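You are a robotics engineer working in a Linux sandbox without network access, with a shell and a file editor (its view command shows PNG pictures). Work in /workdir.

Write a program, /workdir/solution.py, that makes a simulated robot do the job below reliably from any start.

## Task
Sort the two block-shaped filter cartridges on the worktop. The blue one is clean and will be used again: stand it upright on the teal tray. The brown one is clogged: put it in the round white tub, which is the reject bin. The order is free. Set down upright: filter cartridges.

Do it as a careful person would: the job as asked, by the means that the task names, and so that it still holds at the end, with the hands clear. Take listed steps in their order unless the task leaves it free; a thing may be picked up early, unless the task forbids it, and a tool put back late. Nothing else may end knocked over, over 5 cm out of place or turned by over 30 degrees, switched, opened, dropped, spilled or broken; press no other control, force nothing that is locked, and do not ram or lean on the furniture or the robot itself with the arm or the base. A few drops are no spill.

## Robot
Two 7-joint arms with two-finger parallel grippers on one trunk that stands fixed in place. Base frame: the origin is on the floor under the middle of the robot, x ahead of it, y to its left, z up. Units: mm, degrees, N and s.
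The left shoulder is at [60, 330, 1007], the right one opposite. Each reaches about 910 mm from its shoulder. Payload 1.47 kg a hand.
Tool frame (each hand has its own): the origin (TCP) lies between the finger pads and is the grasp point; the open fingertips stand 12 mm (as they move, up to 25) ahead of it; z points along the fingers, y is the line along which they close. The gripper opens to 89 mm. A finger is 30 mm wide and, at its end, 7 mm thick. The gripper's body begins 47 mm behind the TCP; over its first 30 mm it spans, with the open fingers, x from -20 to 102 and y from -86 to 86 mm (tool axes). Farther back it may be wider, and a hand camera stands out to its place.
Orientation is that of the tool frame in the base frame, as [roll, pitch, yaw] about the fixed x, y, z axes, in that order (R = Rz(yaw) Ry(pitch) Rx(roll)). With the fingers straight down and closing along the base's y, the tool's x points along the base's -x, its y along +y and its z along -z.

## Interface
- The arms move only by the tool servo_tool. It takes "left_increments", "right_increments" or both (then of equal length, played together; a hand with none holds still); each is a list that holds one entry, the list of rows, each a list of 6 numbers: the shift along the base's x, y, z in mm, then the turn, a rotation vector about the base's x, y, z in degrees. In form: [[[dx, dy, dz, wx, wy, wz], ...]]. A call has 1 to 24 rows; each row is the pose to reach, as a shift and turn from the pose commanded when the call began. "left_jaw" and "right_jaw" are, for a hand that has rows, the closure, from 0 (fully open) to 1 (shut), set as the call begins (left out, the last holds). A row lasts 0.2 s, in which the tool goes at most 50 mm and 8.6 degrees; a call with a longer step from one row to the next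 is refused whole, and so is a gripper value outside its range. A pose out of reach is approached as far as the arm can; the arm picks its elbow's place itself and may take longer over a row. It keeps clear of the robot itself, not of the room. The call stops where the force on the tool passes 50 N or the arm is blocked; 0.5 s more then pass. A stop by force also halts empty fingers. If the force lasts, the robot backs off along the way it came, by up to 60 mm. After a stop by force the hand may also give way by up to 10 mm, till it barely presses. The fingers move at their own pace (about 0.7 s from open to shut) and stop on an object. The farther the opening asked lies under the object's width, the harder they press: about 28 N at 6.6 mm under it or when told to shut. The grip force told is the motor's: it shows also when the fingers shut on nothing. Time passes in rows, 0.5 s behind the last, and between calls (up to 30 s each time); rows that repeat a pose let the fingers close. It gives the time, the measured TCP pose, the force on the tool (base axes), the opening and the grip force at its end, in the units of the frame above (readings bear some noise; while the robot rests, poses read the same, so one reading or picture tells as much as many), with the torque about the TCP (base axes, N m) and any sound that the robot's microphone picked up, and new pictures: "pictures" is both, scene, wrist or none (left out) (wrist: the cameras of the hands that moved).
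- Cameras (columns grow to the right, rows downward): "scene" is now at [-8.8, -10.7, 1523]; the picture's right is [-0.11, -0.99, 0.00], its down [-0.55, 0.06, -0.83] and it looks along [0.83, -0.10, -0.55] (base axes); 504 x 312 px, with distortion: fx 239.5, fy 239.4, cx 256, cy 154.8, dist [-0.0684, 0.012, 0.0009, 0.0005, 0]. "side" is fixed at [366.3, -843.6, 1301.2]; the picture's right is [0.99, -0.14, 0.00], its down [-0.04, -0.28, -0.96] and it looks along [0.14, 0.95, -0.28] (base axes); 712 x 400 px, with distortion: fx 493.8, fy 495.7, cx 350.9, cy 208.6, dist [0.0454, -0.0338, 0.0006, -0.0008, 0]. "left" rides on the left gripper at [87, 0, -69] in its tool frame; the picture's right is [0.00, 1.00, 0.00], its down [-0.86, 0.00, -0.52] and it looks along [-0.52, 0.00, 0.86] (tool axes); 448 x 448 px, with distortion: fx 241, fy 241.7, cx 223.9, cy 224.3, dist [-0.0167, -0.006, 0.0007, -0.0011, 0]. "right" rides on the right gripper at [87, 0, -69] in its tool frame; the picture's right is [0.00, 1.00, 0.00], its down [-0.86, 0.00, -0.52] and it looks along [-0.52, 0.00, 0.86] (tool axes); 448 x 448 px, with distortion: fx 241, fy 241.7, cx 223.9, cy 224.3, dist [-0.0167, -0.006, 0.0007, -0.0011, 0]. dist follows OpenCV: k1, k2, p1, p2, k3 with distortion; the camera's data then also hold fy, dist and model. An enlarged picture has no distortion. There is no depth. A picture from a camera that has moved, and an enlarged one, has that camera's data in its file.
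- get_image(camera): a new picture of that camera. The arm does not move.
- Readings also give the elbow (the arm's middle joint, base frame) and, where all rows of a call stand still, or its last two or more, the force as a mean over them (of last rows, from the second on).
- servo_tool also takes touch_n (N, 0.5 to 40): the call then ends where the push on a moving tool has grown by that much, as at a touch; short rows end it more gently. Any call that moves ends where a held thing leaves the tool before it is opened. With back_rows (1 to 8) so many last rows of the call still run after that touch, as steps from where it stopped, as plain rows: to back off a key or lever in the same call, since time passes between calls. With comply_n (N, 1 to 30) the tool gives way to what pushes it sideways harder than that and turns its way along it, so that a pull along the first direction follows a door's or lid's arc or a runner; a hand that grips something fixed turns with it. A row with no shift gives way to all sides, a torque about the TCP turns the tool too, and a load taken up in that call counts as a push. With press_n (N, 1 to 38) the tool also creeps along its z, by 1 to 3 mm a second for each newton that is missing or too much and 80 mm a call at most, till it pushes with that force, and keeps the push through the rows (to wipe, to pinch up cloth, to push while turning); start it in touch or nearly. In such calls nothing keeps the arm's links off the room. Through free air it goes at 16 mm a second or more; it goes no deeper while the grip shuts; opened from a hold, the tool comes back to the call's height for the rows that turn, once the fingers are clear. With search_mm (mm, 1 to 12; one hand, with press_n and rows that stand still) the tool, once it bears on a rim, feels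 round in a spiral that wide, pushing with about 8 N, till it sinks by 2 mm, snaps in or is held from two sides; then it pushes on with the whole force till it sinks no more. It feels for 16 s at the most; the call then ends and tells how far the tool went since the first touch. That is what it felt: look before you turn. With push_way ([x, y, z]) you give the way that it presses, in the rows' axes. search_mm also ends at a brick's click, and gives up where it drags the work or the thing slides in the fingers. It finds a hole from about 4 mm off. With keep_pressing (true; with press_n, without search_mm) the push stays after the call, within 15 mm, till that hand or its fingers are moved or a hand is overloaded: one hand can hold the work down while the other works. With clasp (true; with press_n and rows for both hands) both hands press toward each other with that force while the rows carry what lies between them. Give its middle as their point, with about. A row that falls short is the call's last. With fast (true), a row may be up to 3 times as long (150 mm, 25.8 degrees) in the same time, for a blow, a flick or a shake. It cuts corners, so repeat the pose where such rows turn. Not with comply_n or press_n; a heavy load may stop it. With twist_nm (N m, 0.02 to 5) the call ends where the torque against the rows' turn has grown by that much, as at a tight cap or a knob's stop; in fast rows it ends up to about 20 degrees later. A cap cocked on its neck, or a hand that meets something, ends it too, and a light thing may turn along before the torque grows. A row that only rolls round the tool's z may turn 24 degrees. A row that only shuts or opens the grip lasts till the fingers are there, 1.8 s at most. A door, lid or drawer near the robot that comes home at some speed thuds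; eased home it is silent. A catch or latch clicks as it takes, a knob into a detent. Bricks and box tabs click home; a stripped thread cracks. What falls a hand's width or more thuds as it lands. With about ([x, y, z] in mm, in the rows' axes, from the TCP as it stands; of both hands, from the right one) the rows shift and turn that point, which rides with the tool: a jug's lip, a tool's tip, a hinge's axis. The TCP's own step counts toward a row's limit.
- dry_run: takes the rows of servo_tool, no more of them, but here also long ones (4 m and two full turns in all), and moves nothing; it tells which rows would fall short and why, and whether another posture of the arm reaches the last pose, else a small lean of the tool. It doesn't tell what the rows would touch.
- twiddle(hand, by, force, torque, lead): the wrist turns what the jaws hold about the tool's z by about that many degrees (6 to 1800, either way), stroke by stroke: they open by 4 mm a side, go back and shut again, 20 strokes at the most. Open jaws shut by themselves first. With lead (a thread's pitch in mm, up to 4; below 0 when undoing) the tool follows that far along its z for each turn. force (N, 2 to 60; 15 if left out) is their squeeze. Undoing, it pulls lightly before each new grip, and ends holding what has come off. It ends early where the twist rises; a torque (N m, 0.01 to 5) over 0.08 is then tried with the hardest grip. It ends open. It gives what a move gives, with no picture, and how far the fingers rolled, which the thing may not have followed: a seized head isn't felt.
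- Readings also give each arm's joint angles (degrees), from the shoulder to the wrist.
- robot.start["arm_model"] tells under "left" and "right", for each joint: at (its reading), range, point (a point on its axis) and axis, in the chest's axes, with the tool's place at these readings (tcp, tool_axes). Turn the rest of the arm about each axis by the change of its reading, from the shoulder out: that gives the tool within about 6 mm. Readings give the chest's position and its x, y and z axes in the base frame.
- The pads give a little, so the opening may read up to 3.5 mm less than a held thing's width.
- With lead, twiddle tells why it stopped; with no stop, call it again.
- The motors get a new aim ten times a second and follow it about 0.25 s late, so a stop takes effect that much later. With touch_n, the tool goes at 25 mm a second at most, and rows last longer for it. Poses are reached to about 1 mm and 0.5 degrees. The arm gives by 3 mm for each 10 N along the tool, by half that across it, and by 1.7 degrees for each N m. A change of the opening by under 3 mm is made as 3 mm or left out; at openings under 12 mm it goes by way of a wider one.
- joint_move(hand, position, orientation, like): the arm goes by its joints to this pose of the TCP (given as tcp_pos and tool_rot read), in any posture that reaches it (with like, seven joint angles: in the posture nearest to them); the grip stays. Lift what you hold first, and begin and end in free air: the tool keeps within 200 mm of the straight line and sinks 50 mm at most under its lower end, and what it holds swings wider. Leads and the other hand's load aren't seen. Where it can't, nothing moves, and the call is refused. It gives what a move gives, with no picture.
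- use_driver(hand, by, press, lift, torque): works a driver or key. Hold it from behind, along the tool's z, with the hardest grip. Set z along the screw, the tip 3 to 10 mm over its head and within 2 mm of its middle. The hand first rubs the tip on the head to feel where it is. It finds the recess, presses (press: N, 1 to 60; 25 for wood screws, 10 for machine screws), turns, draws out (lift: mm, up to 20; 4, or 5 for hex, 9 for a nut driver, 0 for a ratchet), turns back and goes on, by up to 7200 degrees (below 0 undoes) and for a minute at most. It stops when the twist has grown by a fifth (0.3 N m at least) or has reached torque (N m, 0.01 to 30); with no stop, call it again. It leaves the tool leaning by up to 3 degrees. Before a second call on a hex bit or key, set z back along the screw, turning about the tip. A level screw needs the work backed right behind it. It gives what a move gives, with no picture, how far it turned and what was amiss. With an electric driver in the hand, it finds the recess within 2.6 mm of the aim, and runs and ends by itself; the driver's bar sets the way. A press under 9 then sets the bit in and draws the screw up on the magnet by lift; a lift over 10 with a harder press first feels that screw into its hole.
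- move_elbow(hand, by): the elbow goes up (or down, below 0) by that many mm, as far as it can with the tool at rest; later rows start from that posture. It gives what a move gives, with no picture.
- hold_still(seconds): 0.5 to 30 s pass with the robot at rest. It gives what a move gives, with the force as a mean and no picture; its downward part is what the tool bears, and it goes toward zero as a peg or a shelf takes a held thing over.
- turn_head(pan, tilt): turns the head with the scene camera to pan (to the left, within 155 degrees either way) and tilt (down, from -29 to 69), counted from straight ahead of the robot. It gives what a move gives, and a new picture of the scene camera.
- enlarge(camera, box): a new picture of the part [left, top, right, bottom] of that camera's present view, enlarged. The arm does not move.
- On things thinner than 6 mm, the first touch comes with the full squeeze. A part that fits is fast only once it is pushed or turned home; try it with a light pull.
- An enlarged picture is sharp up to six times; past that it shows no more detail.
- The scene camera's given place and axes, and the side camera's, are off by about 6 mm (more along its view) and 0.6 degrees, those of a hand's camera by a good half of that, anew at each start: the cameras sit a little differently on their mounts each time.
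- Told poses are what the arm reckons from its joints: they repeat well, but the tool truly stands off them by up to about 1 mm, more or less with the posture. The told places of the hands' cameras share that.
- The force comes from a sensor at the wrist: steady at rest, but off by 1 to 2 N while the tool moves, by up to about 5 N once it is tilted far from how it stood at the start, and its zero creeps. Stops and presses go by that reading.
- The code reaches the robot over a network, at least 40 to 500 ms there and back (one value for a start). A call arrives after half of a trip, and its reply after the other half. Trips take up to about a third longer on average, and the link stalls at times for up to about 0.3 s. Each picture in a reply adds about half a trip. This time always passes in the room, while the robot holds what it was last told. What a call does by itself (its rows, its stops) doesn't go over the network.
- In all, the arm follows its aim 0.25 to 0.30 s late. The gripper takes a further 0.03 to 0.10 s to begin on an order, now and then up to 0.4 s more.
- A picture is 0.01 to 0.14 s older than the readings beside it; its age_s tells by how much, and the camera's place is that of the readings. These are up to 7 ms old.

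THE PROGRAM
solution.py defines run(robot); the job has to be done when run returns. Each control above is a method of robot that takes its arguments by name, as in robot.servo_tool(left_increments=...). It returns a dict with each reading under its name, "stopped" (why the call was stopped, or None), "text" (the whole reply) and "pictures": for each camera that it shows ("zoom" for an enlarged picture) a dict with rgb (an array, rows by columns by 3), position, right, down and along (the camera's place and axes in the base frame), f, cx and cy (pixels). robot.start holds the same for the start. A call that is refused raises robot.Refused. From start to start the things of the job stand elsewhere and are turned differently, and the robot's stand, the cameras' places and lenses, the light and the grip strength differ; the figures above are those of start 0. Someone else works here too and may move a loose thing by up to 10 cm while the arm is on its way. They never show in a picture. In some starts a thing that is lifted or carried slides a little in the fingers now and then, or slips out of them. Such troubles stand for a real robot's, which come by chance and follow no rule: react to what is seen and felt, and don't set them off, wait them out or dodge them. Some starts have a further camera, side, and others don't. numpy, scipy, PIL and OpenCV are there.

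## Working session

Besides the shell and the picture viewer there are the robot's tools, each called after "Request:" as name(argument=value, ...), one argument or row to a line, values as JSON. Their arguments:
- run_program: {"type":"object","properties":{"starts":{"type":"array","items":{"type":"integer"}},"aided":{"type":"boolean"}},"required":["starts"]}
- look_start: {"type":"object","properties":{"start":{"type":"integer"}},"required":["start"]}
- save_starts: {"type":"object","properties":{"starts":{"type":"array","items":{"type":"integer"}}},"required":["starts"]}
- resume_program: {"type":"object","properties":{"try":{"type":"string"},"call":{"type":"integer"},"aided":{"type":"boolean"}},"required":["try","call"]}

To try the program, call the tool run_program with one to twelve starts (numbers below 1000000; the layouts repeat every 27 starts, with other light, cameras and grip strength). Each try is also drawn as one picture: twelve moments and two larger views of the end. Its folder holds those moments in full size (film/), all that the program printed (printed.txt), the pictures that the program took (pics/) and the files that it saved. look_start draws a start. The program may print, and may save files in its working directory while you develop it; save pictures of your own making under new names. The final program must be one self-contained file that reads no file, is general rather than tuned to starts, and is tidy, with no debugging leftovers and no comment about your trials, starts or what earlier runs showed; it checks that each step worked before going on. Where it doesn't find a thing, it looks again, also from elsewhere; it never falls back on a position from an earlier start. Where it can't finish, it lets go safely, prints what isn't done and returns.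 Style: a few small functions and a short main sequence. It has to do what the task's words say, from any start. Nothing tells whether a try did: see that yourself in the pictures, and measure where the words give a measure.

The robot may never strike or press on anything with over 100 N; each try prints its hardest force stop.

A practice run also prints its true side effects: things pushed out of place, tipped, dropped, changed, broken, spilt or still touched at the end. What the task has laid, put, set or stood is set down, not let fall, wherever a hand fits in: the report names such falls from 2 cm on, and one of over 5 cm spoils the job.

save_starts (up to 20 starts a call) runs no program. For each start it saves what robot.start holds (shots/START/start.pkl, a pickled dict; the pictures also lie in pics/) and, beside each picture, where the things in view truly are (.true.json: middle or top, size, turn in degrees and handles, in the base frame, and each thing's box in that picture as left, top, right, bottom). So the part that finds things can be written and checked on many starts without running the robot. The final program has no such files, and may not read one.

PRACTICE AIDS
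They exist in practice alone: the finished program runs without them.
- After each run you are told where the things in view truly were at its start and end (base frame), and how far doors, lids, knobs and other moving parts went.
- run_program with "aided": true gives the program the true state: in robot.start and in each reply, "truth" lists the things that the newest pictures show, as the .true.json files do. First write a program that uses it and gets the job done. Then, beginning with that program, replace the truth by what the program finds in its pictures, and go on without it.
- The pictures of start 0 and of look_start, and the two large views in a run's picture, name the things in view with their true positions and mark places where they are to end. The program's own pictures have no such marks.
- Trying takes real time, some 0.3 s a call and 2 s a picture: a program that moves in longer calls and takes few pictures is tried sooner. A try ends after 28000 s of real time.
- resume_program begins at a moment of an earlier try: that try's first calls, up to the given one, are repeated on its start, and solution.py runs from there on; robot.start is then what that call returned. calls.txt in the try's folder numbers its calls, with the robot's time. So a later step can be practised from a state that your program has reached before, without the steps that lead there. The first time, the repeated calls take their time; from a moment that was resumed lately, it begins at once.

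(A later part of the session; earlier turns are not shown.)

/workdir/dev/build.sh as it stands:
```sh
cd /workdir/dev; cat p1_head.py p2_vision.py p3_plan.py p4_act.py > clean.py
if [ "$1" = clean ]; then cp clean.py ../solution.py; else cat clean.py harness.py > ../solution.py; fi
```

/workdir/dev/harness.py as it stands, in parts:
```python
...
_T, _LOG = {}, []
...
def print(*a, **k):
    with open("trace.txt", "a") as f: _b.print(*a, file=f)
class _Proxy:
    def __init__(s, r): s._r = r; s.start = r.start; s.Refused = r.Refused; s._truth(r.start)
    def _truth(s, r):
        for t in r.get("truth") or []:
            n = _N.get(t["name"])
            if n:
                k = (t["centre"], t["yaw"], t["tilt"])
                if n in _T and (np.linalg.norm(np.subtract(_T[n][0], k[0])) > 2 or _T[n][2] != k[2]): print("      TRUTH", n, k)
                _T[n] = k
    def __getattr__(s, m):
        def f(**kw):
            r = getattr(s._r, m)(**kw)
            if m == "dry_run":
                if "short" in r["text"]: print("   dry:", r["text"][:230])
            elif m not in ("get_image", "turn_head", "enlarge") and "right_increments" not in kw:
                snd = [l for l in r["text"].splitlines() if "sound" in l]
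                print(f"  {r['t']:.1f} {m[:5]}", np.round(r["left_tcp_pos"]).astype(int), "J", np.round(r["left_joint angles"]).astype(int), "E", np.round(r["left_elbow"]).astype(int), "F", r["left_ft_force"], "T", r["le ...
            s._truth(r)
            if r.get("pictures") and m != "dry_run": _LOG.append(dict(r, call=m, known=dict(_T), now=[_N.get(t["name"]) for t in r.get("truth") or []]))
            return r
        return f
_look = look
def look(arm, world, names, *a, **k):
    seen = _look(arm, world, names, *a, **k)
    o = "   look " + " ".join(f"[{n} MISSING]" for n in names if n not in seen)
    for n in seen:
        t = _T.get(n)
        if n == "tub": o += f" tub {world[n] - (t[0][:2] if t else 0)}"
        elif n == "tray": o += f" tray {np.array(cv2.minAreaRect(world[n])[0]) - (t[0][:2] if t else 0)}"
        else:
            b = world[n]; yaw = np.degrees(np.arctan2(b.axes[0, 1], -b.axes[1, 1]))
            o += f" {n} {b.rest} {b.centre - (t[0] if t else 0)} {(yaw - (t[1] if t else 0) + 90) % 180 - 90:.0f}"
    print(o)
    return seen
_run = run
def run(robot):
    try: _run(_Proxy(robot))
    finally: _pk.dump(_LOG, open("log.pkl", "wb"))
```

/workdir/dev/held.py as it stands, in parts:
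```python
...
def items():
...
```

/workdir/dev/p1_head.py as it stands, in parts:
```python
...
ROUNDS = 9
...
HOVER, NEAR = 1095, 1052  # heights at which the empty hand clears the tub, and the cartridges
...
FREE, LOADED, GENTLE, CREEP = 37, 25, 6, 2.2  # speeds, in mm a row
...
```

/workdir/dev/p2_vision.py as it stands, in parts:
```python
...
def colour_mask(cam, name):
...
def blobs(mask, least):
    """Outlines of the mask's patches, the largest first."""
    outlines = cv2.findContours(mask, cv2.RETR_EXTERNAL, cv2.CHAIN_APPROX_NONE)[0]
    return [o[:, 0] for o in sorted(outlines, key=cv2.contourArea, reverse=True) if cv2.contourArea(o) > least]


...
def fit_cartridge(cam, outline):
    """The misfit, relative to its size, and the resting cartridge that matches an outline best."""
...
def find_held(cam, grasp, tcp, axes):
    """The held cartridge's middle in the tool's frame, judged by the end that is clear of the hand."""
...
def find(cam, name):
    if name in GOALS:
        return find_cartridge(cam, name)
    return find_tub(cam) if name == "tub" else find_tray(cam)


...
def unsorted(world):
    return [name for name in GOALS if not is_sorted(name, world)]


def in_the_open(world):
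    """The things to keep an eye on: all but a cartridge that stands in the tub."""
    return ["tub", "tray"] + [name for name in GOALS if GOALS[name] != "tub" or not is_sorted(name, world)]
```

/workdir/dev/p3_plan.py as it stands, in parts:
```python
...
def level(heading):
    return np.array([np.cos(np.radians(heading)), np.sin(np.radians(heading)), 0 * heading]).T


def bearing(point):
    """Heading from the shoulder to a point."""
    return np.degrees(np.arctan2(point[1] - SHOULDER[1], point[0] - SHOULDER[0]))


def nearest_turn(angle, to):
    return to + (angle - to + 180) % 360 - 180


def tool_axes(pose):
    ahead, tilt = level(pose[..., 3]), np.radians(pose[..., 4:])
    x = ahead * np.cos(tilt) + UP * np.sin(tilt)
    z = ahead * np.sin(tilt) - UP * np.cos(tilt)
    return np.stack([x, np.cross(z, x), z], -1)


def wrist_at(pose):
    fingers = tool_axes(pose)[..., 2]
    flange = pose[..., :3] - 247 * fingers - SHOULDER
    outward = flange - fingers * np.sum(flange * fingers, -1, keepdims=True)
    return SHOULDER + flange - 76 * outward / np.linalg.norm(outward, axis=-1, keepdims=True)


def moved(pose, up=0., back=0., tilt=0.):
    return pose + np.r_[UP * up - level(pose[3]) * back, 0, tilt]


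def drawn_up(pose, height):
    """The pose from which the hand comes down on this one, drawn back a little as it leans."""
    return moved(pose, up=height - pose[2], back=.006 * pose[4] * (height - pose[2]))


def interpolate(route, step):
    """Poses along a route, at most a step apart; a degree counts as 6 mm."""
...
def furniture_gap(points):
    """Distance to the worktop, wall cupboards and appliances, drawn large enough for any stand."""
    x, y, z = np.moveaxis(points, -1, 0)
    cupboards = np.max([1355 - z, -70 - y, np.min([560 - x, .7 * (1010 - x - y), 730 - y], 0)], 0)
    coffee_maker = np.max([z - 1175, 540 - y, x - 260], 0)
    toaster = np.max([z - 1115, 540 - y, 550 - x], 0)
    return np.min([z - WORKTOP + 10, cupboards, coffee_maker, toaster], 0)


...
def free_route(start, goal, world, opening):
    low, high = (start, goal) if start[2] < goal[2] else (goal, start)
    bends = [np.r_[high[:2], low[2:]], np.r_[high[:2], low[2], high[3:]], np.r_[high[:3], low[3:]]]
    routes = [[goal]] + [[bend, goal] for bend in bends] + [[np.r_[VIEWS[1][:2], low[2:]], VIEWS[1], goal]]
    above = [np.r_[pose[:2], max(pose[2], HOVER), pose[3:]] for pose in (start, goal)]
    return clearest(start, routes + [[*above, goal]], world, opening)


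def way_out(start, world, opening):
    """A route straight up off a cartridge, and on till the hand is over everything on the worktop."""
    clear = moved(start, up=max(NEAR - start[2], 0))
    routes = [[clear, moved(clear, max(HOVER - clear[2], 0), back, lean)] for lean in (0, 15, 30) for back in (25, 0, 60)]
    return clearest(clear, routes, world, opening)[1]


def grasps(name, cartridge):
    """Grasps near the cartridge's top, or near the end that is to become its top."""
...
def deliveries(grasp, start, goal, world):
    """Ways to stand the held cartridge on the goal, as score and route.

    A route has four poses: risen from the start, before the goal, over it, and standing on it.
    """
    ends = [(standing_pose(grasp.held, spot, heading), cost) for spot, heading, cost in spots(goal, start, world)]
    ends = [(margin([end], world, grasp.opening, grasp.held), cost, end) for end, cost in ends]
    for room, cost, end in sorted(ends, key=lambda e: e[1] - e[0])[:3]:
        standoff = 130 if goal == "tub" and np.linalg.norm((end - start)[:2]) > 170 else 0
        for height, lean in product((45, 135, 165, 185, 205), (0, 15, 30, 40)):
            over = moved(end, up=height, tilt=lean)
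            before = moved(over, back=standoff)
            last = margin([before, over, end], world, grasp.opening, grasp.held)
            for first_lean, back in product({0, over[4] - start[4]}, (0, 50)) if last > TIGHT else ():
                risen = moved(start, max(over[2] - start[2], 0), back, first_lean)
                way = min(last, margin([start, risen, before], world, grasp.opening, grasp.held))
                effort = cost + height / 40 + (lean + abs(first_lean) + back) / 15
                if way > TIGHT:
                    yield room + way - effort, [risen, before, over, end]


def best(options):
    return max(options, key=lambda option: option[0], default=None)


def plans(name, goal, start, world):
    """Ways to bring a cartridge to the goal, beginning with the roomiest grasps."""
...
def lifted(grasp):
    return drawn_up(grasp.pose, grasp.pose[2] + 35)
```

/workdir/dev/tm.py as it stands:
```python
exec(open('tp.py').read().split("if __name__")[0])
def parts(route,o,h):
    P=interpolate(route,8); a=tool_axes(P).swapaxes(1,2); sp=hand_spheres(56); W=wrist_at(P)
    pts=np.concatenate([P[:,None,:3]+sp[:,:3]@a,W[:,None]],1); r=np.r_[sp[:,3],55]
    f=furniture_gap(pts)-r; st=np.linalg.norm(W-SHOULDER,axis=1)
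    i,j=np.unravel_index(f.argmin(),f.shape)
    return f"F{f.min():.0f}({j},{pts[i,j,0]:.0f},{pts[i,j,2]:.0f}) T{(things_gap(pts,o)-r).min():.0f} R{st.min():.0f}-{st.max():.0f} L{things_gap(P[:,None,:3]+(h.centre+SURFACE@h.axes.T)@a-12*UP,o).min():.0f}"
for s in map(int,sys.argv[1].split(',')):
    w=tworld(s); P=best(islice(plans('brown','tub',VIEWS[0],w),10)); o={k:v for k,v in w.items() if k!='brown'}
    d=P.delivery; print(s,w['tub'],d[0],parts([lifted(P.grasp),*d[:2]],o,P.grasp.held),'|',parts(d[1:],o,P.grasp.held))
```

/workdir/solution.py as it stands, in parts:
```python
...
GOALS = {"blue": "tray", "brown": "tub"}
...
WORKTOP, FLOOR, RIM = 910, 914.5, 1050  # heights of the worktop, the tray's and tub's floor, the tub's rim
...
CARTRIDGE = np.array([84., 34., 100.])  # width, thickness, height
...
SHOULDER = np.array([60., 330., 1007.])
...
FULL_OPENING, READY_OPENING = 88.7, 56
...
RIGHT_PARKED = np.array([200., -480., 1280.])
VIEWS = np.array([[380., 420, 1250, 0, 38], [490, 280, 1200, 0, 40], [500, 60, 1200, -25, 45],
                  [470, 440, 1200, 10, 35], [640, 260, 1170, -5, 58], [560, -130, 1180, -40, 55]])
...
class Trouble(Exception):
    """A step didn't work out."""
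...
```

```bash
cd /workdir/dev && sed -i 's/yield room + way - effort/yield 2 * room + way - effort/; s/np.min(\[560 - x/np.min([572 - x/' p3_plan.py && python tm.py 1,4,6,7,13,17,20,22,24,25 && cat > p4_act.py <<'EOF'


# ---------------------------------------------------------------- acting

class Arm:
    """The left arm, with its latest reading and what it holds."""

    def __init__(self, robot):
        self.robot, self.reading = robot, robot.start
        self.grasp = None
        self.camera_shift = 0.  # how far its camera sits beside its told place
        self.held_bias = np.zeros(3)  # by how much that camera misjudges the held cartridge

    @property
    def axes(self):
        return Rotation.from_euler("xyz", self.reading["left_tool_rot"], degrees=True).as_matrix()

    @property
    def pose(self):
        x, y, z = self.axes.T
        j1, _, j3, _, j5, j6, j7 = self.reading["left_joint angles"]
        heading = nearest_turn(np.degrees(np.arctan2(y[0], -y[1])), j7 + j5 * np.cos(np.radians(j6)) - j3 - j1)
        return np.r_[self.reading["left_tcp_pos"], heading, np.degrees(np.arctan2(x[2], -z[2]))]

    @property
    def opening(self):
        return self.reading["left_opening"]

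    def picture(self, camera):
        """The camera's picture with its data; it is taken once for each reading."""
        pictures = self.reading.setdefault("pictures", {})
        if camera not in pictures:
            pictures[camera] = dict(self.robot.get_image(camera=camera)["pictures"][camera])
            if camera == "left":
                pictures[camera]["position"] = pictures[camera]["position"] + self.axes[:, 1] * self.camera_shift
        return pictures[camera]

    def rows(self, poses):
        turns = Rotation.from_matrix(tool_axes(poses) @ self.axes.T).as_rotvec(degrees=True)
        return [np.hstack([poses[:, :3] - self.reading["left_tcp_pos"], turns]).tolist()]

    def reaches(self, route):
        poses = interpolate([self.pose, *route], 400)[1:25]
        return "fall short" not in self.robot.dry_run(left_increments=self.rows(poses))["text"]

    def keep_elbow_up(self):
        """A sinking elbow swings out sideways, where the appliances are."""
        sideways = level(bearing(wrist_at(self.pose)) + 90)
        if abs((self.reading["left_elbow"] - SHOULDER) @ sideways) > 55:
            self.reading = self.robot.move_elbow(hand="left", by=150)

    def follow(self, route, speed=FREE, **options):
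        """Moves along a route in short stretches and returns why it was stopped, if it was."""
        poses, count = interpolate([self.pose, *route], speed)[1:], min(int(150 / speed), 24)
        for first in range(0, len(poses), count):
            self.keep_elbow_up()
            self.reading = self.robot.servo_tool(left_increments=self.rows(poses[first:first + count]), **options)
            if self.reading["stopped"]:
                break
        return self.reading["stopped"]

    def go(self, route, speed=FREE, **options):
        stopped = self.follow(route, speed, **options)
        if np.abs(self.pose - route[-1]).max() > 6:
            raise Trouble(stopped or "the hand fell short of its aim")

    def set_jaws(self, opening):
        self.reading = self.robot.servo_tool(left_increments=[[[0.] * 6] * 4], left_jaw=1 - opening / FULL_OPENING)

    def release(self):
        self.set_jaws(self.grasp.opening)
        self.grasp = None


def clear_the_view(robot):
    shift = RIGHT_PARKED - robot.start["right_tcp_pos"]
    robot.servo_tool(right_increments=[[[*(shift * part), 0, 0, 0] for part in np.linspace(0, 1, 17)[1:]]])
    robot.turn_head(pan=8, tilt=40)


def look(arm, world, names, cameras=("left", "scene")):
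    """Updates the world with the named things and returns the names of those that don't show clearly."""
    for camera in cameras:
        found = {name: find(arm.picture(camera), name) for name in names}
        world.update({name: thing for name, thing in found.items() if thing is not None})
        names = [name for name in names if found[name] is None]
    return names


def survey(arm, world):
    """Looks from one place after another till everything is found."""
    missing = in_the_open(world)
    for view in VIEWS:
        arm.go(free_route(arm.pose, view, world, arm.opening)[1])
        missing = look(arm, world, missing)
        if not missing:
            return
    for name in missing:
        world.pop(name, None)
    if {"tub", "tray"} & set(missing):
        raise Trouble(f"can't find the {' or the '.join(missing)}")


def choose(arm, world, names):
    """The best plan for one of the cartridges; failing a direct one, to stand it handier on the worktop."""
    for direct in (True, False):
        options = [plan for name in names if name in world
                   for plan in islice(plans(name, GOALS[name] if direct else "worktop", arm.pose, world), 10)]
        for plan in sorted(options, key=lambda option: -option.score):
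            if arm.reaches([*plan.approach, plan.grasp.pose, *plan.delivery]):
                return plan
    raise Trouble("there is no cartridge in sight that the hand can get at")


def close_in(arm, world):
    """Brings the open hand right over a cartridge, going after it if it was moved; returns goal and grasp."""
    plan = choose(arm, world, unsorted(world))
    name = plan.grasp.name
    for _ in range(4):
        arm.go(plan.approach, left_jaw=1 - plan.grasp.opening / FULL_OPENING)
        if name in look(arm, world, in_the_open(world)):
            raise Trouble(f"the {name} cartridge isn't where it was seen")
        plan = choose(arm, world, [name])
        if np.abs(plan.approach[-1] - arm.pose).max() < 25:
            break
    near = drawn_up(plan.grasp.pose, min(plan.grasp.pose[2] + 70, NEAR))
    arm.go([*plan.approach, near], LOADED, left_jaw=1 - plan.grasp.opening / FULL_OPENING)
    missing = look(arm, world, [name], ["left"])
    shift, grasp = best((-np.linalg.norm(g.pose - plan.grasp.pose), g) for g in grasps(name, world[name]))
    if missing or -shift > 15 or grasp.opening != plan.grasp.opening:
        raise Trouble(f"the {name} cartridge isn't under the hand")
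    return plan.goal, grasp


def sight_load(arm):
    return find_held(arm.picture("left"), arm.grasp, arm.pose[:3], arm.axes)


def grip(arm, world, grasp):
    """Shuts the fingers on the cartridge and notes how the camera sees it there."""
    arm.go([drawn_up(grasp.pose, arm.pose[2] - 8), grasp.pose], GENTLE, touch_n=6)
    arm.set_jaws(0)
    arm.grasp = grasp
    if abs(arm.opening - np.abs(grasp.held.axes[1]) @ CARTRIDGE) > 5:
        arm.release()
        raise Trouble(f"the fingers missed the {grasp.name} cartridge")
    del world[grasp.name]
    seen = sight_load(arm)
    arm.held_bias = np.zeros(3) if seen is None else (seen - grasp.held.centre) * [1, 0, 1]
    arm.camera_shift -= 0 if seen is None else seen[1]


def holds_well(arm):
    """Updates where the cartridge sits in the hand, and tells whether enough of it is between the fingers."""
    if arm.opening < 20:
        raise Trouble(f"the {arm.grasp.name} cartridge slipped out of the fingers")
    seen = sight_load(arm)
    if seen is not None:
        arm.grasp = arm.grasp._replace(held=arm.grasp.held._replace(centre=(seen - arm.held_bias) * [1, 0, 1]))
    held = arm.grasp.held
    return np.all(np.abs(held.centre @ held.axes) < CARTRIDGE / 2 + 3)


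def touch_down(arm, end):
    """Lowers the held cartridge till it is borne, at about the given pose, and opens the fingers."""
    if not arm.follow([moved(end, up=-20)], CREEP, touch_n=4):
        raise Trouble("nothing bears the cartridge")
    arm.release()


def pick(arm, world):
    """Takes up one of the unsorted cartridges and returns where it is to go."""
    goal, grasp = close_in(arm, world)
    grip(arm, world, grasp)
    arm.go([lifted(grasp)], 2 * GENTLE)
    if not holds_well(arm):
        touch_down(arm, grasp.pose)
        raise Trouble(f"the {grasp.name} cartridge slid in the fingers and was set down for a new grip")
    return goal


def route_to(goal, arm, world):
    delivery = best(deliveries(arm.grasp, arm.pose, goal, world))
    if delivery is None:
        raise Trouble(f"there is no clear way to the {goal}")
    return delivery[1]


def put(arm, world, goal):
    """Carries the held cartridge over in stages, checking grip and goal after each, and stands it there."""
    name = arm.grasp.name
    for stage in (1, 2, 3):
        arm.go(route_to(goal, arm, world)[:stage], LOADED)
        if not holds_well(arm) and goal == "tub":
            raise Trouble(f"the {name} cartridge has slid too far to be lowered into the tub")
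        if goal in world and stage > 1:
            look(arm, world, [goal], ("left", "scene") if stage == 2 else ["left"])
    *way, end = route_to(goal, arm, world)
    arm.go(way, LOADED)
    arm.go([way[-1] + (end - way[-1]) * (1 - 25 / (way[-1] - end)[2]), moved(end, up=24)], GENTLE, touch_n=8)
    touch_down(arm, end)
    arm.go(way_out(arm.pose, world, arm.opening), LOADED)
    look(arm, world, [name], ["left"])


def let_go(arm, world):
    """Sets down whatever is still held and takes the hand up out of the way."""
    if arm.grasp and arm.opening > 20:
        try:
            put(arm, world, "worktop")
        except Trouble:
            if arm.grasp:
                arm.follow([moved(arm.pose, up=WORKTOP + 25 - arm.pose[2])], GENTLE, touch_n=5)
                arm.release()
    arm.grasp = None
    arm.follow(way_out(arm.pose, world, arm.opening), LOADED)


def run(robot):
    arm, world = Arm(robot), {}
    clear_the_view(robot)
    for _ in range(ROUNDS):
        try:
            survey(arm, world)
            if not unsorted(world):
                break
            put(arm, world, pick(arm, world))
        except (Trouble, robot.Refused) as trouble:
            print(f"Starting over: {trouble}.")
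            let_go(arm, world)
    for name in unsorted(world):
        print(f"Not done: the {name} cartridge wasn't seen standing upright at its place, the {GOALS[name]}.")
EOF
python - <<'EOF'
s=open('harness.py').read()
a=s.index('_look = look'); b=s.index('_run = run')
s=s[:a]+'''_look = look
def look(arm, world, names, *a, **k):
    missing = _look(arm, world, names, *a, **k)
    o = "   look " + " ".join(f"[{n} MISSING]" for n in missing)
    for n in names:
        if n in missing: continue
        t = _T.get(n)
        if n == "tub": o += f" tub {(world[n] - (t[0][:2] if t else 0)).round()}"
        elif n == "tray": o += f" tray {(np.array(cv2.minAreaRect(world[n])[0]) - (t[0][:2] if t else 0)).round()}"
        else:
            b = world[n]; yaw = np.degrees(np.arctan2(b.axes[0, 1], -b.axes[1, 1]))
            o += f" {n} {b.rest} {(b.centre - (t[0] if t else 0)).round()} {(yaw - (t[1] if t else 0) + 90) % 180 - 90:.0f}"
    print(o)
    return missing
_hw = holds_well
def holds_well(arm):
    old = arm.grasp.held.centre; ok = _hw(arm); h = arm.grasp.held; t = _T.get(arm.grasp.name)
    print("   hold", ok, h.centre @ h.axes, "same" if h.centre is old else "", "err", (arm.pose[:3] + arm.axes @ h.centre - t[0]).round() if t else "", f"cam {arm.camera_shift:.1f}")
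    return ok
_ch = choose
def choose(arm, world, names):
    t0 = _tm.process_time(); p = _ch(arm, world, names)
    print(f"   plan {p.grasp.name}->{p.goal} {p.score:.0f}", p.grasp.pose.round(), len(p.approach), p.delivery[2].round(), f"{_tm.process_time() - t0:.1f}s")
    return p
'''+s[b:]
s=s.replace('''if n in _T and (np.linalg.norm(np.subtract(_T[n][0], k[0])) > 2 or _T[n][2] != k[2]): print("      TRUTH", n, k)''','''if n in _T and (np.linalg.norm(np.subtract(_T[n][0], k[0])) > 2 or _T[n][2] != k[2]) and not (n in GOALS and 25 < s.o < 40): print("      TRUTH", n, k)''')
s=s.replace("s._r = r;","s._r = r; s.o = 88;").replace("            s._truth(r)\n","            s.o = r.get('left_opening', s.o); s._truth(r)\n")
open('harness.py','w').write(s)
EOF
sh build.sh; python -c "import ast;ast.parse(open('/workdir/solution.py').read())"; python - <<'EOF'
import pickle
L=pickle.load(open('/workdir/runs/006_start1/log.pkl','rb')); print({k:type(v).__name__ for k,v in L[0]['pictures']['left'].items()}, type(L[0]['left_elbow']), L[0].keys())
EOF
```

```text
1 [700. 440.] [ 501.  307. 1156.  -39.   15.] F50(23,484,1271) T63 R361-490 L10 | F12(29,520,1301) T25 R361-557 L11
4 [720. 393.] [ 383.  204. 1156.  -40.   15.] F55(26,550,1278) T85 R317-426 L11 | F8(29,523,1305) T25 R372-569 L11
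6 [774. 199.] [ 516.  220. 1176.  -83.   25.] F18(23,523,1299) T43 R408-531 L32 | F26(29,508,1287) T20 R408-592 L11
7 [709. 187.] [ 406.  251. 1156.    3.   15.] F55(26,545,1278) T82 R322-430 L11 | F11(29,522,1302) T25 R369-566 L11
13 [780. 279.] [ 505.  234. 1156.  -23.   15.] F35(27,495,1280) T85 R396-488 L11 | F6(29,526,1307) T25 R420-625 L11
17 [707. 397.] [ 532.  318. 1164.  -76.   25.] F13(29,499,1399) T22 R373-533 L11 | F9(29,521,1305) T23 R373-524 L11
20 [715. 277.] [ 478.  182. 1156.  -53.   15.] F55(26,567,1278) T44 R367-489 L10 | F9(29,521,1304) T25 R367-564 L11
22 [836. 184.] [ 554.  112. 1156.    1.   30.] F24(28,510,1289) T57 R412-490 L11 | F26(29,508,1288) T14 R472-637 L9
24 [853. 159.] [ 481.   56. 1176.   29.   35.] F23(29,507,1290) T105 R430-519 L32 | F26(29,513,1287) T8 R490-643 L6
25 [848. 190.] [ 434.  -63. 1156.   14.   30.] F26(29,507,1288) T85 R457-544 L11 | F26(29,507,1288) T10 R477-642 L11Traceback (most recent call last):
  File "<stdin>", line 2, in <module>
KeyError: 'left'
```

Request:
run_program(
  starts=[2,5,6,8],
  aided=true,
)

```text
start 2: the program ran to its end; ended at 239 s after 178 calls; force stops 0; side effects: none; picture: runs/008_start2/film.png
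truly, at the start (base frame, mm): filter cartridge middle [622.0, 307.0, 960.0], turned -78.0 degrees; meal tray middle [585.0, -102.0, 920.0], turned -145.0 degrees; clogged filter cartridge middle [471.0, 220.0, 960.0], turned 53.0 degrees; plastic tub middle [770.0, 371.0, 980.0], turned 0.0 degrees
truly, at the end (base frame, mm): filter cartridge middle [622.0, 307.0, 960.0], turned -78.0 degrees; meal tray middle [585.0, -102.0, 920.0], turned -145.0 degrees; clogged filter cartridge middle [471.0, 220.0, 960.0], turned 53.0 degrees; plastic tub middle [770.0, 371.0, 980.0], turned 0.0 degrees; crockery cupboard cutlery drawer middle [642.0, 25.0, 749.0], slid to 0.0 (shut 0.0, open 440.0)
truly, parts that move: coffee maker lid turns from 0 (shut) to 88 (open) degrees: -0 at the start, -0 to -0 on the way, -0 at the end; coffee maker power switch turns from 0 (shut) to 50 (open) degrees: -0 at the start, -0 to -0 on the way, -0 at the end; crockery cupboard cutlery drawer slides from 0 (shut) to 440 (open) mm: 0 at the start, 0 to 0 on the way, 0 at the end

start 5: the program ran to its end; ended at 293 s after 221 calls; force stops 0; side effects: none; picture: runs/008_start5/film.png
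truly, at the start (base frame, mm): filter cartridge middle [393.0, 361.0, 960.0], turned -56.0 degrees; meal tray middle [622.0, -134.0, 920.0], turned 19.0 degrees; clogged filter cartridge middle [521.0, 380.0, 960.0], turned 73.0 degrees; plastic tub middle [721.0, 298.0, 980.0], turned 58.0 degrees
truly, at the end (base frame, mm): filter cartridge middle [623.0, -135.0, 965.0], turned 141.0 degrees; meal tray middle [622.0, -134.0, 920.0], turned 19.0 degrees; clogged filter cartridge middle [521.0, 380.0, 960.0], turned 73.0 degrees; plastic tub middle [721.0, 298.0, 980.0], turned 58.0 degrees; toaster browning dial middle [666.0, 678.0, 948.0], turned to 100.0 degrees (shut 0.0, open 250.0); two-handled beaker middle [651.0, 616.0, 1416.0], turned -45.0 degrees; toaster plug middle [949.0, 425.0, 1165.0], turned -90.0 degrees
truly, parts that move: coffee maker lid turns from 0 (shut) to 88 (open) degrees: -0 at the start, -0 to -0 on the way, -0 at the end; coffee maker power switch turns from 0 (shut) to 50 (open) degrees: -0 at the start, -0 to -0 on the way, -0 at the end; toaster browning dial turns from 0 (shut) to 250 (open) degrees: 100 at the start, 100 to 100 on the way, 100 at the end; crockery cupboard cutlery drawer slides from 0 (shut) to 440 (open) mm: 0 at the start, 0 to 0 on the way, 0 at the end; toaster cancel button slides from 0 (shut) to 2 (open) mm: -0 at the start, -0 to -0 on the way, -0 at the end

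start 6: the program ran to its end; ended at 354 s after 235 calls; force stops 0; side effects: none; picture: runs/008_start6/film.png
truly, at the start (base frame, mm): filter cartridge middle [537.0, 326.0, 960.0], turned 129.0 degrees; meal tray middle [650.0, -226.0, 922.0], turned 90.0 degrees; clogged filter cartridge middle [517.0, 208.0, 960.0], turned -83.0 degrees; plastic tub middle [774.0, 199.0, 980.0], turned -18.0 degrees
truly, at the end (base frame, mm): filter cartridge middle [651.0, -258.0, 967.0], turned 134.0 degrees; meal tray middle [650.0, -226.0, 922.0], turned 90.0 degrees; clogged filter cartridge middle [516.0, 160.0, 960.0], turned -110.0 degrees; plastic tub middle [776.0, 200.0, 980.0], turned -18.0 degrees; crockery cupboard cutlery drawer middle [592.0, -25.0, 749.0], slid to 0.0 (shut 0.0, open 440.0)
truly, parts that move: coffee maker lid turns from 0 (shut) to 88 (open) degrees: -0 at the start, -0 to -0 on the way, -0 at the end; coffee maker power switch turns from 0 (shut) to 50 (open) degrees: -0 at the start, -0 to -0 on the way, -0 at the end; toaster browning dial turns from 0 (shut) to 250 (open) degrees: 100 at the start, 100 to 100 on the way, 100 at the end; toaster cancel button slides from 0 (shut) to 2 (open) mm: -0 at the start, -0 to -0 on the way, -0 at the end; toaster lever slides from 0 (shut) to 76 (open) mm: -0 at the start, -0 to -0 on the way, -0 at the end; crockery cupboard cutlery drawer slides from 0 (shut) to 440 (open) mm: 0 at the start, 0 to 0 on the way, 0 at the end

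start 8: the program ran to its end; ended at 458 s after 364 calls; force stops 0; side effects: filter cartridge tipped; picture: runs/008_start8/film.png
truly, at the start (base frame, mm): filter cartridge middle [343.0, 483.0, 960.0], turned -143.0 degrees; meal tray middle [677.0, -171.0, 922.0], turned -92.0 degrees; clogged filter cartridge middle [511.0, 308.0, 960.0], turned -109.0 degrees; plastic tub middle [715.0, 449.0, 980.0], turned 87.0 degrees
truly, at the end (base frame, mm): filter cartridge middle [487.0, 319.0, 927.0], turned -162.0 degrees; meal tray middle [677.0, -171.0, 922.0], turned -92.0 degrees; clogged filter cartridge middle [577.0, 393.0, 952.0], turned -48.0 degrees; plastic tub middle [722.0, 452.0, 980.0], turned 87.0 degrees; toaster browning dial middle [616.0, 678.0, 948.0], turned to 100.0 degrees (shut 0.0, open 250.0); toaster plug middle [899.0, 425.0, 1165.0], turned -90.0 degrees; two-handled beaker middle [601.0, 616.0, 1416.0], turned -45.0 degrees
truly, parts that move: toaster browning dial turns from 0 (shut) to 250 (open) degrees: 100 at the start, 100 to 100 on the way, 100 at the end; crockery cupboard cutlery drawer slides from 0 (shut) to 440 (open) mm: 0 at the start, 0 to 0 on the way, 0 at the end; coffee maker power switch turns from 0 (shut) to 50 (open) degrees: -0 at the start, -0 to -0 on the way, -0 at the end; coffee maker lid turns from 0 (shut) to 88 (open) degrees: -0 at the start, -0 to -0 on the way, -0 at the end; toaster cancel button slides from 0 (shut) to 2 (open) mm: -0 at the start, -0 to -0 on the way, -0 at the end; toaster lever slides from 0 (shut) to 76 (open) mm: -0 at the start, -0 to -0 on the way, -0 at the end
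```

```bash
cd /workdir && cat > dev/tr.sh <<'EOF'
# compact trace: only notable lines (all with a 2nd argument)
f=/workdir/runs/$1/trace.txt
if [ -n "$2" ]; then sed -n "$2p" $f; else grep -nE "^[A-Za-z]|look|hold|plan|TRUTH|dry|stopped" $f; fi | sed -e 's/ T \[[^]]*\]//' -e 's/; the commanded.*//' -e 's/ F \[[^]]*\]//' -e 's/  */ /g' -e 's/\([0-9]\)\.\([] ]\)/\1\2/g' -e 's/upright/up/g' | cut -c1-200
EOF
sh dev/tr.sh 008_start2 | head -16; echo; sh dev/tr.sh 008_start2 14,40;
```

```text
13: look tub [-6 3] tray [15 2] blue up [-4 6 0] 1 brown up [1 8 0] 1
14: plan brown->tub 73 [469 225 987 54 15] 1 [ 770 374 1156 4 55] 2.0s
20: look [tub MISSING] tray [15 2] blue up [-22 -12 0] 42 brown up [1 2 0] 3
21: plan brown->tub 78 [469 219 987 56 15] 1 [ 770 374 1156 4 55] 1.2s
23: look [brown MISSING]
24:Starting over: the brown cartridge isn't under the hand.
30: look tub [-6 5] tray [15 2] blue up [-4 6 0] 1 brown up [1 8 0] 1
31: plan brown->tub 73 [469 224 987 54 15] 1 [ 770 376 1156 4 55] 2.1s
38: look [tub MISSING] tray [15 3] blue up [-23 -13 0] 42 brown up [1 2 0] 2
39: plan brown->tub 78 [469 219 987 55 15] 1 [ 770 376 1156 4 55] 1.1s
41: look [brown MISSING]
42:Starting over: the brown cartridge isn't under the hand.
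47: look tub [-6 5] tray [15 2] blue up [-4 6 0] 1 brown up [0 7 0] 1
48: plan brown->tub 73 [469 224 987 54 15] 1 [ 770 376 1156 4 55] 2.0s
55: look [tub MISSING] tray [15 3] blue up [-23 -13 0] 42 brown up [1 2 0] 3
56: plan brown->tub 78 [470 219 987 56 15] 1 [ 770 376 1156 4 55] 1.1s

 plan brown->tub 73 [469 225 987 54 15] 1 [ 770 374 1156 4 55] 2.0s
 26.6 servo [ 413 340 1187] J [-41 -50 26 126 19 72 1] E [ -73 184 1230] o 56.2 0.1 
 28.0 move_ [ 414 339 1188] J [-11 -43 10 127 -3 69 20] E [ -98 290 1256] o 56.2 0.1 
 29.5 servo [ 447 258 1126] J [-18 -29 29 119 -2 75 52] E [ -28 274 1286] o 56.2 0.0 
 30.6 move_ [ 447 258 1126] J [ -7 -26 21 119 -7 75 57] E [ -24 301 1291] o 56.2 0.0 
 31.7 servo [ 463 217 1096] J [ -9 -17 28 114 -7 77 73] E [ 22 299 1301] o 56.2 0.1 
 look [tub MISSING] tray [15 2] blue up [-22 -12 0] 42 brown up [1 2 0] 3
 plan brown->tub 78 [469 219 987 56 15] 1 [ 770 374 1156 4 55] 1.2s
 37.6 servo [ 466 213 1052] J [ -9 -16 28 120 -7 71 77] E [ 26 299 1301] o 56.2 0.1 
 look [brown MISSING]
Starting over: the brown cartridge isn't under the hand.
 39.3 servo [ 452 192 1095] J [ -8 -17 30 113 -6 78 78] E [ 20 298 1300] o 56.2 0.0 
 40.8 servo [ 423 283 1157] J [ -3 -35 15 123 -8 74 45] E [ -66 309 1276] o 56.2 0.0 
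 41.8 move_ [ 423 283 1157] J [ -3 -35 15 123 -8 74 45] E [ -66 309 1276] o 56.2 0.1 
 44.0 servo [ 395 374 1219] J [ 4 -48 -4 127 -10 68 12] E [-124 346 1241] o 56.2 0.1 
 45.3 servo [ 380 420 1250] J [ 9 -52 -15 124 -10 69 -4] E [-136 374 1227] o 56.2 0.1 
 look tub [-6 5] tray [15 2] blue up [-4 6 0] 1 brown up [1 8 0] 1
 plan brown->tub 73 [469 224 987 54 15] 1 [ 770 376 1156 4 55] 2.1s
 50.7 move_ [ 380 420 1250] J [ 3 -51 -13 124 -5 68 -8] E [-134 352 1231] o 56.2 0.1 
 52.2 servo [ 414 339 1188] J [ -6 -42 8 126 -6 69 23] E [ -98 305 1258] o 56.2 0.1 
 53.2 move_ [ 414 339 1188] J [ -6 -42 8 126 -6 69 23] E [ -98 305 1258] o 56.2 0.0 
 55.5 servo [ 446 258 1127] J [-13 -28 26 119 -4 75 55] E [ -27 286 1288] o 56.2 0.1 
 56.6 move_ [ 446 258 1126] J [ 0 -25 16 119 -10 76 60] E [ -20 317 1293] o 56.2 0.0 
 57.7 servo [ 464 217 1095] J [ -1 -16 21 113 -9 78 75] E [ 27 311 1302] o 56.2 0.0 
 look [tub MISSING] tray [15 3] blue up [-23 -13 0] 42 brown up [1 2 0] 2
 plan brown->tub 78 [469 219 987 55 15] 1 [ 770 376 1156 4 55] 1.1s
 63.1 servo [ 466 213 1052] J [ -1 -15 22 120 -10 71 78] E [ 30 310 1302] o 56.2 0.0 
```

```bash
cd /workdir && for s in 5 6 8; do echo == $s; sh dev/tr.sh 008_start$s | grep -v "plan" | head -34 | cut -c1-130; done
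```

```text
== 5
14: look tub [-5 -4] tray [11 4] blue up [-2 -5 0] -0 brown up [-4 -4 0] 0
25: look [tub MISSING] tray [11 4] blue up [ 6 -1 0] 0 brown up [5 1 0] -2
28: look blue up [ 6 -1 0] 0
32: hold True [ -7.3 -0 -27.3] err [ 3 -4 -0] cam -4.3
34: hold True [ -7.1 -0 -27.2] err [ 2 -4 -0] cam -4.3
42: hold True [ -7.6 -0 -28 ] err [-4 3 -1] cam -4.3
43: look tray [-4 2]
46: hold True [ -7.9 -0 -27.3] err [-4 2 -1] cam -4.3
47: look tray [-4 2]
50: 80.4 servo [ 613 -127 992] J [ 18 34 30 79 -23 47 13] E [ 245 242 1223] o 34.0 27.4 stopped in row 14 (left hand): the force o
54: look blue up [-3 3 -5] -0
62: look tub [-5 0] tray [11 4] blue up [14 2 -5] -2 brown up [-4 0 0] 1
70: look tub [-3 -2] tray [11 4] blue up [14 2 -5] -2 brown up [ 1 -3 0] 3
73: look [brown MISSING]
74:Starting over: the brown cartridge isn't under the hand.
81: look tub [-5 0] tray [11 5] blue up [14 2 -5] -2 brown up [-4 0 0] 1
89: look tub [-3 -2] tray [11 4] blue up [14 2 -5] -2 brown up [ 0 -3 0] 2
92: look [brown MISSING]
93:Starting over: the brown cartridge isn't under the hand.
100: look tub [-5 0] tray [11 4] blue up [13 2 -5] -2 brown up [-5 0 0] 1
108: look tub [-3 -2] tray [11 5] blue up [13 2 -5] -2 brown up [ 1 -3 0] 2
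111: look [brown MISSING]
112:Starting over: the brown cartridge isn't under the hand.
119: look tub [-5 0] tray [11 4] blue up [13 2 -5] -2 brown up [-4 0 0] 1
127: look tub [-3 -4] tray [11 4] blue up [13 2 -5] -2 brown up [ 0 -4 0] 2
130: look [brown MISSING]
131:Starting over: the brown cartridge isn't under the hand.
138: look tub [-5 0] tray [11 4] blue up [13 2 -5] -2 brown up [-4 0 0] 0
146: look tub [-3 -2] tray [11 4] blue up [13 2 -5] -2 brown up [ 1 -3 0] 3
149: look [brown MISSING]
150:Starting over: the brown cartridge isn't under the hand.
157: look tub [-5 0] tray [11 4] blue up [14 2 -5] -2 brown up [-4 1 0] 0
165: look tub [-3 -2] tray [11 5] blue up [14 3 -5] -1 brown up [ 1 -3 0] 3
168: look [brown MISSING]
== 6
12: look tub [ 0 -3] tray [ 3 10] blue up [ 0 -1 0] -1 brown up [0 0 0] 1
17: look tub [-6 3] tray [ 3 10] blue up [-0 -2 0] -1 brown up [1 1 0] 5
20: look blue up [-0 -3 0] -1
24: hold True [-10.5 -0 -26.9] err [ 1 -2 0] cam -1.7
26: hold True [ -8.8 -0 -31.1] err [ 0 -1 0] cam -1.7
31: hold True [ -9.1 -0 -32.2] err [ 0 -2 -0] cam -1.7
32: look tray [ 1 -3]
34: hold True [ -8.3 -0 -36.2] err [ 0 -0 -0] cam -1.7
35: look [tray MISSING]
38: 69.0 servo [ 645 -253 1010] J [ 39 57 15 40 -15 49 5] E [ 263 147 1124] o 34.1 23.4 stopped in row 11 (left hand): the force o
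40: TRUTH blue ([651.0, -258.0, 967.0], 134.0, 0)
42:Starting over: the hand fell short of its aim.
51: look tub [-2 -1] tray [ 3 10] blue up [ 6 11 -7] -0 brown up [-0 2 0] 1
59: look tub [-6 3] tray [ 3 10] blue up [ 7 10 -7] 0 brown up [ 0 -1 0] 1
62: look brown up [ 0 -1 0] 1
66: hold True [ -7.3 -0 -26 ] err [-0 -1 1] cam -2.2
69: hold True [ -6 -0 -40.1] err [-0 0 1] cam -2.2
71: 121.2 servo [ 576 221 1172] J [ 8 -12 -6 111 37 56 -63] E [ 49 337 1304] o 0.0 17.9 stopped in row 5 (left hand): the held thi
72: TRUTH brown ([664.0, 108.0, 951.0], -140.0, 89)
73:Starting over: stopped in row 5 (left hand): the held thing left the tool
75: TRUTH brown ([652.0, 101.0, 927.0], -134.0, 90)
79: look tub [-2 0] tray [ 3 11] blue up [ 6 11 -7] 0 brown flat [-0 -1 0] -46
84: look tub [ 0 -2] tray [ 5 -17] blue up [ 3 -17 -7] -0 brown flat [ 2 -2 0] -46
87: look brown flat [ 2 -2 0] -46
91: TRUTH brown ([643.0, 110.0, 961.0], -134.0, 90)
92: hold True [ 0 -6.9 -28.5] err [ 1 -1 1] cam -1.6
94: TRUTH brown ([607.0, 145.0, 1023.0], -135.0, 93)
95: hold True [ 0 -10.9 -27.9] err [-0 -1 -2] cam -1.6
97: TRUTH brown ([592.0, 148.0, 1015.0], -130.0, 112)
99: TRUTH brown ([568.0, 154.0, 1008.0], -123.0, 136)
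101: TRUTH brown ([543.0, 158.0, 1004.0], -117.0, 159)
103: TRUTH brown ([516.0, 160.0, 1007.0], -110.0, 177)
104: hold True [ 0 -12.7 -29.6] err [-3 1 -2] cam -1.6
106: TRUTH brown ([518.0, 159.0, 1007.0], -110.0, 177)
== 8
16: look tub [-3 1] tray [ 25 -16] blue up [ 4 -3 0] 1 brown up [1 4 0] 1
23: look [tub MISSING] tray [ 25 -16] blue up [ 4 -9 0] -1 brown up [1 2 0] 1
26: look brown up [2 2 0] 2
30: hold True [ 7.3 -0 -27.3] err [ 1 3 -2] cam -0.2
33: hold True [ 7 -0 -26.8] err [ 1 2 -1] cam -0.2
35: 51.3 servo [ 534 337 1177] J [-13 -15 23 107 -29 72 70] E [ 37 303 1303] o 0.0 20.5 stopped in row 1 (left hand): the held thi
36: TRUTH brown ([577.0, 391.0, 955.0], -136.0, 90)
37: TRUTH tub ([722.0, 452.0, 980.0], 87.0, 0)
38:Starting over: stopped in row 1 (left hand): the held thing left the tool
40: TRUTH brown ([577.0, 393.0, 952.0], -48.0, 90)
45: look tub [-2 2] tray [ 25 -16] blue up [ 5 -0 0] -1 brown up [-6 2 8] -0
50: look [tub MISSING] tray [ 25 -16] blue up [0 1 0] 0 brown on edge [ 4 -8 0] -1
53: look blue up [1 0 0] 1
57: hold True [ 3.3 -0 -24.5] err [-0 -0 3] cam -0.4
59: hold True [ 3.5 -0 -25.5] err [-0 -0 2] cam -0.4
62: 81.4 servo [ 458 252 1035] J [ -4 -26 15 134 2 57 18] E [ -23 311 1292] o 0.0 20.4 stopped in row 6 (left hand): the held thin
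63: TRUTH blue ([441.0, 286.0, 927.0], -161.0, 90)
64:Starting over: stopped in row 6 (left hand): the held thing left the tool
68: look tub [-2 2] tray [ 25 -16] blue flat [4 4 0] -19 brown up [-6 3 8] -0
75: look [tub MISSING] tray [ 25 -16] blue flat [0 1 0] -19 brown on edge [-5 2 0] 1
78: TRUTH blue ([487.0, 319.0, 927.0], -162.0, 90)
79: look blue up [ -8 -66 33] -67
80:Starting over: the blue cartridge isn't under the hand.
86: look tub [-2 2] tray [ 25 -16] blue flat [2 3 0] -18 brown up [-6 2 8] 1
96: look [tub MISSING] tray [ 25 -16] blue up [ 3 -51 33] -51 brown up [ -9 -50 8] 87
101: look [tub MISSING] tray [ 25 -16] blue flat [-0 -2 0] -18 brown up [ -9 -14 8] 1
106: look [tub MISSING] tray [ 25 -16] blue up [ 28 -44 33] 57 brown up [-10 -54 8] 87
118: look tub [-4 2] tray [ 25 -16] blue flat [2 0 0] -18 brown up [-10 -18 8] -0
129: look blue up [ 6 -90 33] -30
130:Starting over: the blue cartridge isn't under the hand.
139: look tub [-2 2] tray [ 25 -16] blue flat [2 2 0] -18 brown up [-6 2 8] 0
147: look [tub MISSING] tray [ 25 -16] blue flat [-1 3 0] -18 brown up [ -9 -51 8] 87
153: look [tub MISSING] tray [ 25 -16] blue flat [-1 -1 0] -18 brown up [-16 -5 8] 13
159: look [tub MISSING] tray [ 25 -16] blue up [ 20 -62 33] -90 brown up [-11 -55 8] 87
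```

```bash
cd /workdir/dev && cat > show.py <<'EOF'
# show.py name run:idx ... : hand pictures with mask outline and fit
import sys,pickle
exec(open('p1_head.py').read()+open('p2_vision.py').read()+open('p3_plan.py').read())
ims=[];n=sys.argv[1]
for a in sys.argv[2:]:
    run,i=a.split(':'); L=[r for r in pickle.load(open(f'../runs/{run}/log.pkl','rb')) if 'left' in r['pictures']]
    cam=L[int(i)]['pictures']['left']; im=(255*(cam['rgb'][:,:,::-1]/255.)**.75).astype(np.uint8).copy()
    B=blobs(colour_mask(cam,n),80)
    for o in B: cv2.polylines(im,[o],True,(0,255,0),1)
    if B:
        m,c=min((fit_cartridge(cam,o) for o in B[:4]),key=lambda f:f[0]); print(a,round(m,3),c and (c.rest,c.centre.round()),L[int(i)]['known'].get(n))
    ims.append(im[60:420,64:384])
cv2.imwrite('a.png',np.vstack([np.hstack(ims[i:i+4]) for i in range(0,len(ims),4)]))
EOF
python - <<'EOF'
import pickle
for s in (2,5,6,8):
    L=[r for r in pickle.load(open(f'/workdir/runs/008_start{s}/log.pkl','rb')) if 'left' in r['pictures']]
    print(s,[i for i,r in enumerate(L) if 1045<r['pictures']['left']['position'][2]-100<1070][:8])
EOF
```

```text
2 []
5 [2]
6 [2, 7, 10, 22]
8 [2]
```

```bash
cd /workdir/dev && python - <<'EOF'
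import pickle
for s in (2,5,8):
    L=[r for r in pickle.load(open(f'/workdir/runs/008_start{s}/log.pkl','rb')) if 'left' in r['pictures']]
    print(s,[(i,round(r['t']) if 't' in r else 0,int(r['pictures']['left']['position'][2])) for i,r in enumerate(L)][:22])
EOF
sh tr.sh 008_start6 36,43; sh tr.sh 008_start6 | grep -v TRUTH | sed -n '36,56p' | cut -c1-150
```

```text
2 [(0, 0, 1357), (1, 0, 1184), (2, 0, 1141), (3, 0, 1357), (4, 0, 1184), (5, 0, 1141), (6, 0, 1358), (7, 0, 1184), (8, 0, 1141), (9, 0, 1358), (10, 0, 1184), (11, 0, 1141), (12, 0, 1357), (13, 0, 1184), (14, 0, 1141), (15, 0, 1357), (16, 0, 1184), (17, 0, 1141), (18, 0, 1357), (19, 0, 1184), (20, 0, 1141), (21, 0, 1358)]
5 [(0, 0, 1357), (1, 0, 1197), (2, 0, 1151), (3, 0, 1086), (4, 0, 1121), (5, 0, 1135), (6, 0, 1134), (7, 0, 1137), (8, 0, 1204), (9, 0, 1358), (10, 0, 1184), (11, 0, 1141), (12, 0, 1357), (13, 0, 1183), (14, 0, 1140), (15, 0, 1358), (16, 0, 1184), (17, 0, 1140), (18, 0, 1358), (19, 0, 1185), (20, 0, 1140), (21, 0, 1358)]
8 [(0, 0, 1358), (1, 0, 1194), (2, 0, 1151), (3, 0, 1086), (4, 0, 1122), (5, 0, 1276), (6, 0, 1358), (7, 0, 1184), (8, 0, 1141), (9, 0, 1076), (10, 0, 1111), (11, 0, 1123), (12, 0, 1357), (13, 0, 1130), (14, 0, 1038), (15, 0, 1357), (16, 0, 1068), (17, 0, 1195), (18, 0, 1068), (19, 0, 1200), (20, 0, 1019), (21, 0, 1357)]
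 62.0 servo [ 645 -253 1046] J [ 36 44 14 65 -18 22 10] E [ 248 179 1181] o 34.1 23.0 
 66.0 servo [ 645 -253 1025] J [ 40 59 15 33 -15 53 4] E [ 263 141 1115] o 34.1 23.4 
 69.0 servo [ 645 -253 1010] J [ 39 57 15 40 -15 49 5] E [ 263 147 1124] o 34.1 23.4 stopped in row 11 (left hand): the force on the tool changed by as much as was asked
 70.8 servo [ 645 -254 1009] J [ 39 57 15 39 -15 50 5] E [ 263 145 1122] o 55.9 0.2 
 TRUTH blue ([651.0, -258.0, 967.0], 134.0, 0)
 72.0 servo [ 644 -252 1041] J [ 42 64 14 21 -14 60 3] E [ 263 129 1090] o 55.9 0.0 
Starting over: the hand fell short of its aim.
 73.1 servo [ 643 -251 1045] J [ 42 63 14 22 -14 60 3] E [ 262 130 1094] o 55.9 0.1 
131: look [tub MISSING] tray [ 3 10] blue up [ 7 10 -7] 0 brown up [1 3 0] 4
132: plan brown->tub 76 [516 159 987 74 15] 1 [ 775 198 1156 -10 55] 1.2s
134: look [brown MISSING]
135:Starting over: the brown cartridge isn't under the hand.
143: look tub [-2 -2] tray [ 3 11] blue up [ 7 10 -7] -0 brown up [-1 3 0] 2
144: plan brown->tub 69 [514 159 987 72 15] 1 [ 775 198 1156 -10 55] 1.1s
152: look [tub MISSING] tray [ 2 10] blue up [ 6 11 -7] -0 brown up [1 3 0] 3
153: plan brown->tub 76 [516 159 987 73 15] 1 [ 775 198 1156 -10 55] 1.1s
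155: look [brown MISSING]
156:Starting over: the brown cartridge isn't under the hand.
163: look tub [-2 -2] tray [ 3 10] blue up [ 7 10 -7] 1 brown up [-1 4 0] 2
164: plan brown->tub 69 [514 160 987 72 15] 1 [ 775 198 1156 -10 55] 1.0s
172: look [tub MISSING] tray [ 3 10] blue up [ 6 10 -7] 0 brown up [1 3 0] 2
173: plan brown->tub 76 [515 159 987 72 15] 1 [ 775 198 1156 -10 55] 1.1s
175: look [brown MISSING]
176:Starting over: the brown cartridge isn't under the hand.
184: look tub [-2 -2] tray [ 3 10] blue up [ 6 11 -7] 0 brown up [-1 3 0] 1
185: plan brown->tub 69 [514 160 987 71 15] 1 [ 775 198 1156 -10 55] 1.1s
192: look [tub MISSING] tray [ 3 10] blue up [ 7 10 -7] 0 brown up [1 3 0] 3
193: plan brown->tub 76 [516 159 987 73 15] 1 [ 775 198 1156 -10 55] 1.0s
195: look [brown MISSING]
```

```bash
cd /workdir/dev && python show.py brown 008_start2:2 008_start5:11 008_start8:7 008_start8:2 && cp a.png b.png && python show.py blue 008_start8:13 008_start8:14 008_start8:16 008_start8:20 && python -c "
import cv2,numpy as np
cv2.imwrite('a.png',np.vstack([cv2.imread('b.png'),cv2.imread('a.png')]))"
```

```text
008_start2:2 0.262 ('upright', array([479., 230., 960.])) ([471.0, 220.0, 960.0], 53.0, 0)
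008_start5:11 0.104 ('upright', array([528., 377., 960.])) ([521.0, 380.0, 960.0], 73.0, 0)
008_start8:7 0.289 ('upright', array([512., 444., 960.])) ([577.0, 393.0, 952.0], -48.0, 90)
008_start8:2 0.049 ('upright', array([513., 310., 960.])) ([511.0, 308.0, 960.0], -109.0, 0)
008_start8:13 0.011 ('flat', array([441., 287., 927.])) ([441.0, 286.0, 927.0], -161.0, 90)
008_start8:14 0.0 ('upright', array([479., 253., 960.])) ([487.0, 319.0, 927.0], -162.0, 90)
008_start8:16 0.026 ('upright', array([490., 267., 960.])) ([487.0, 319.0, 927.0], -162.0, 90)
008_start8:20 0.0 ('upright', array([496., 238., 960.])) ([487.0, 319.0, 927.0], -162.0, 90)
```

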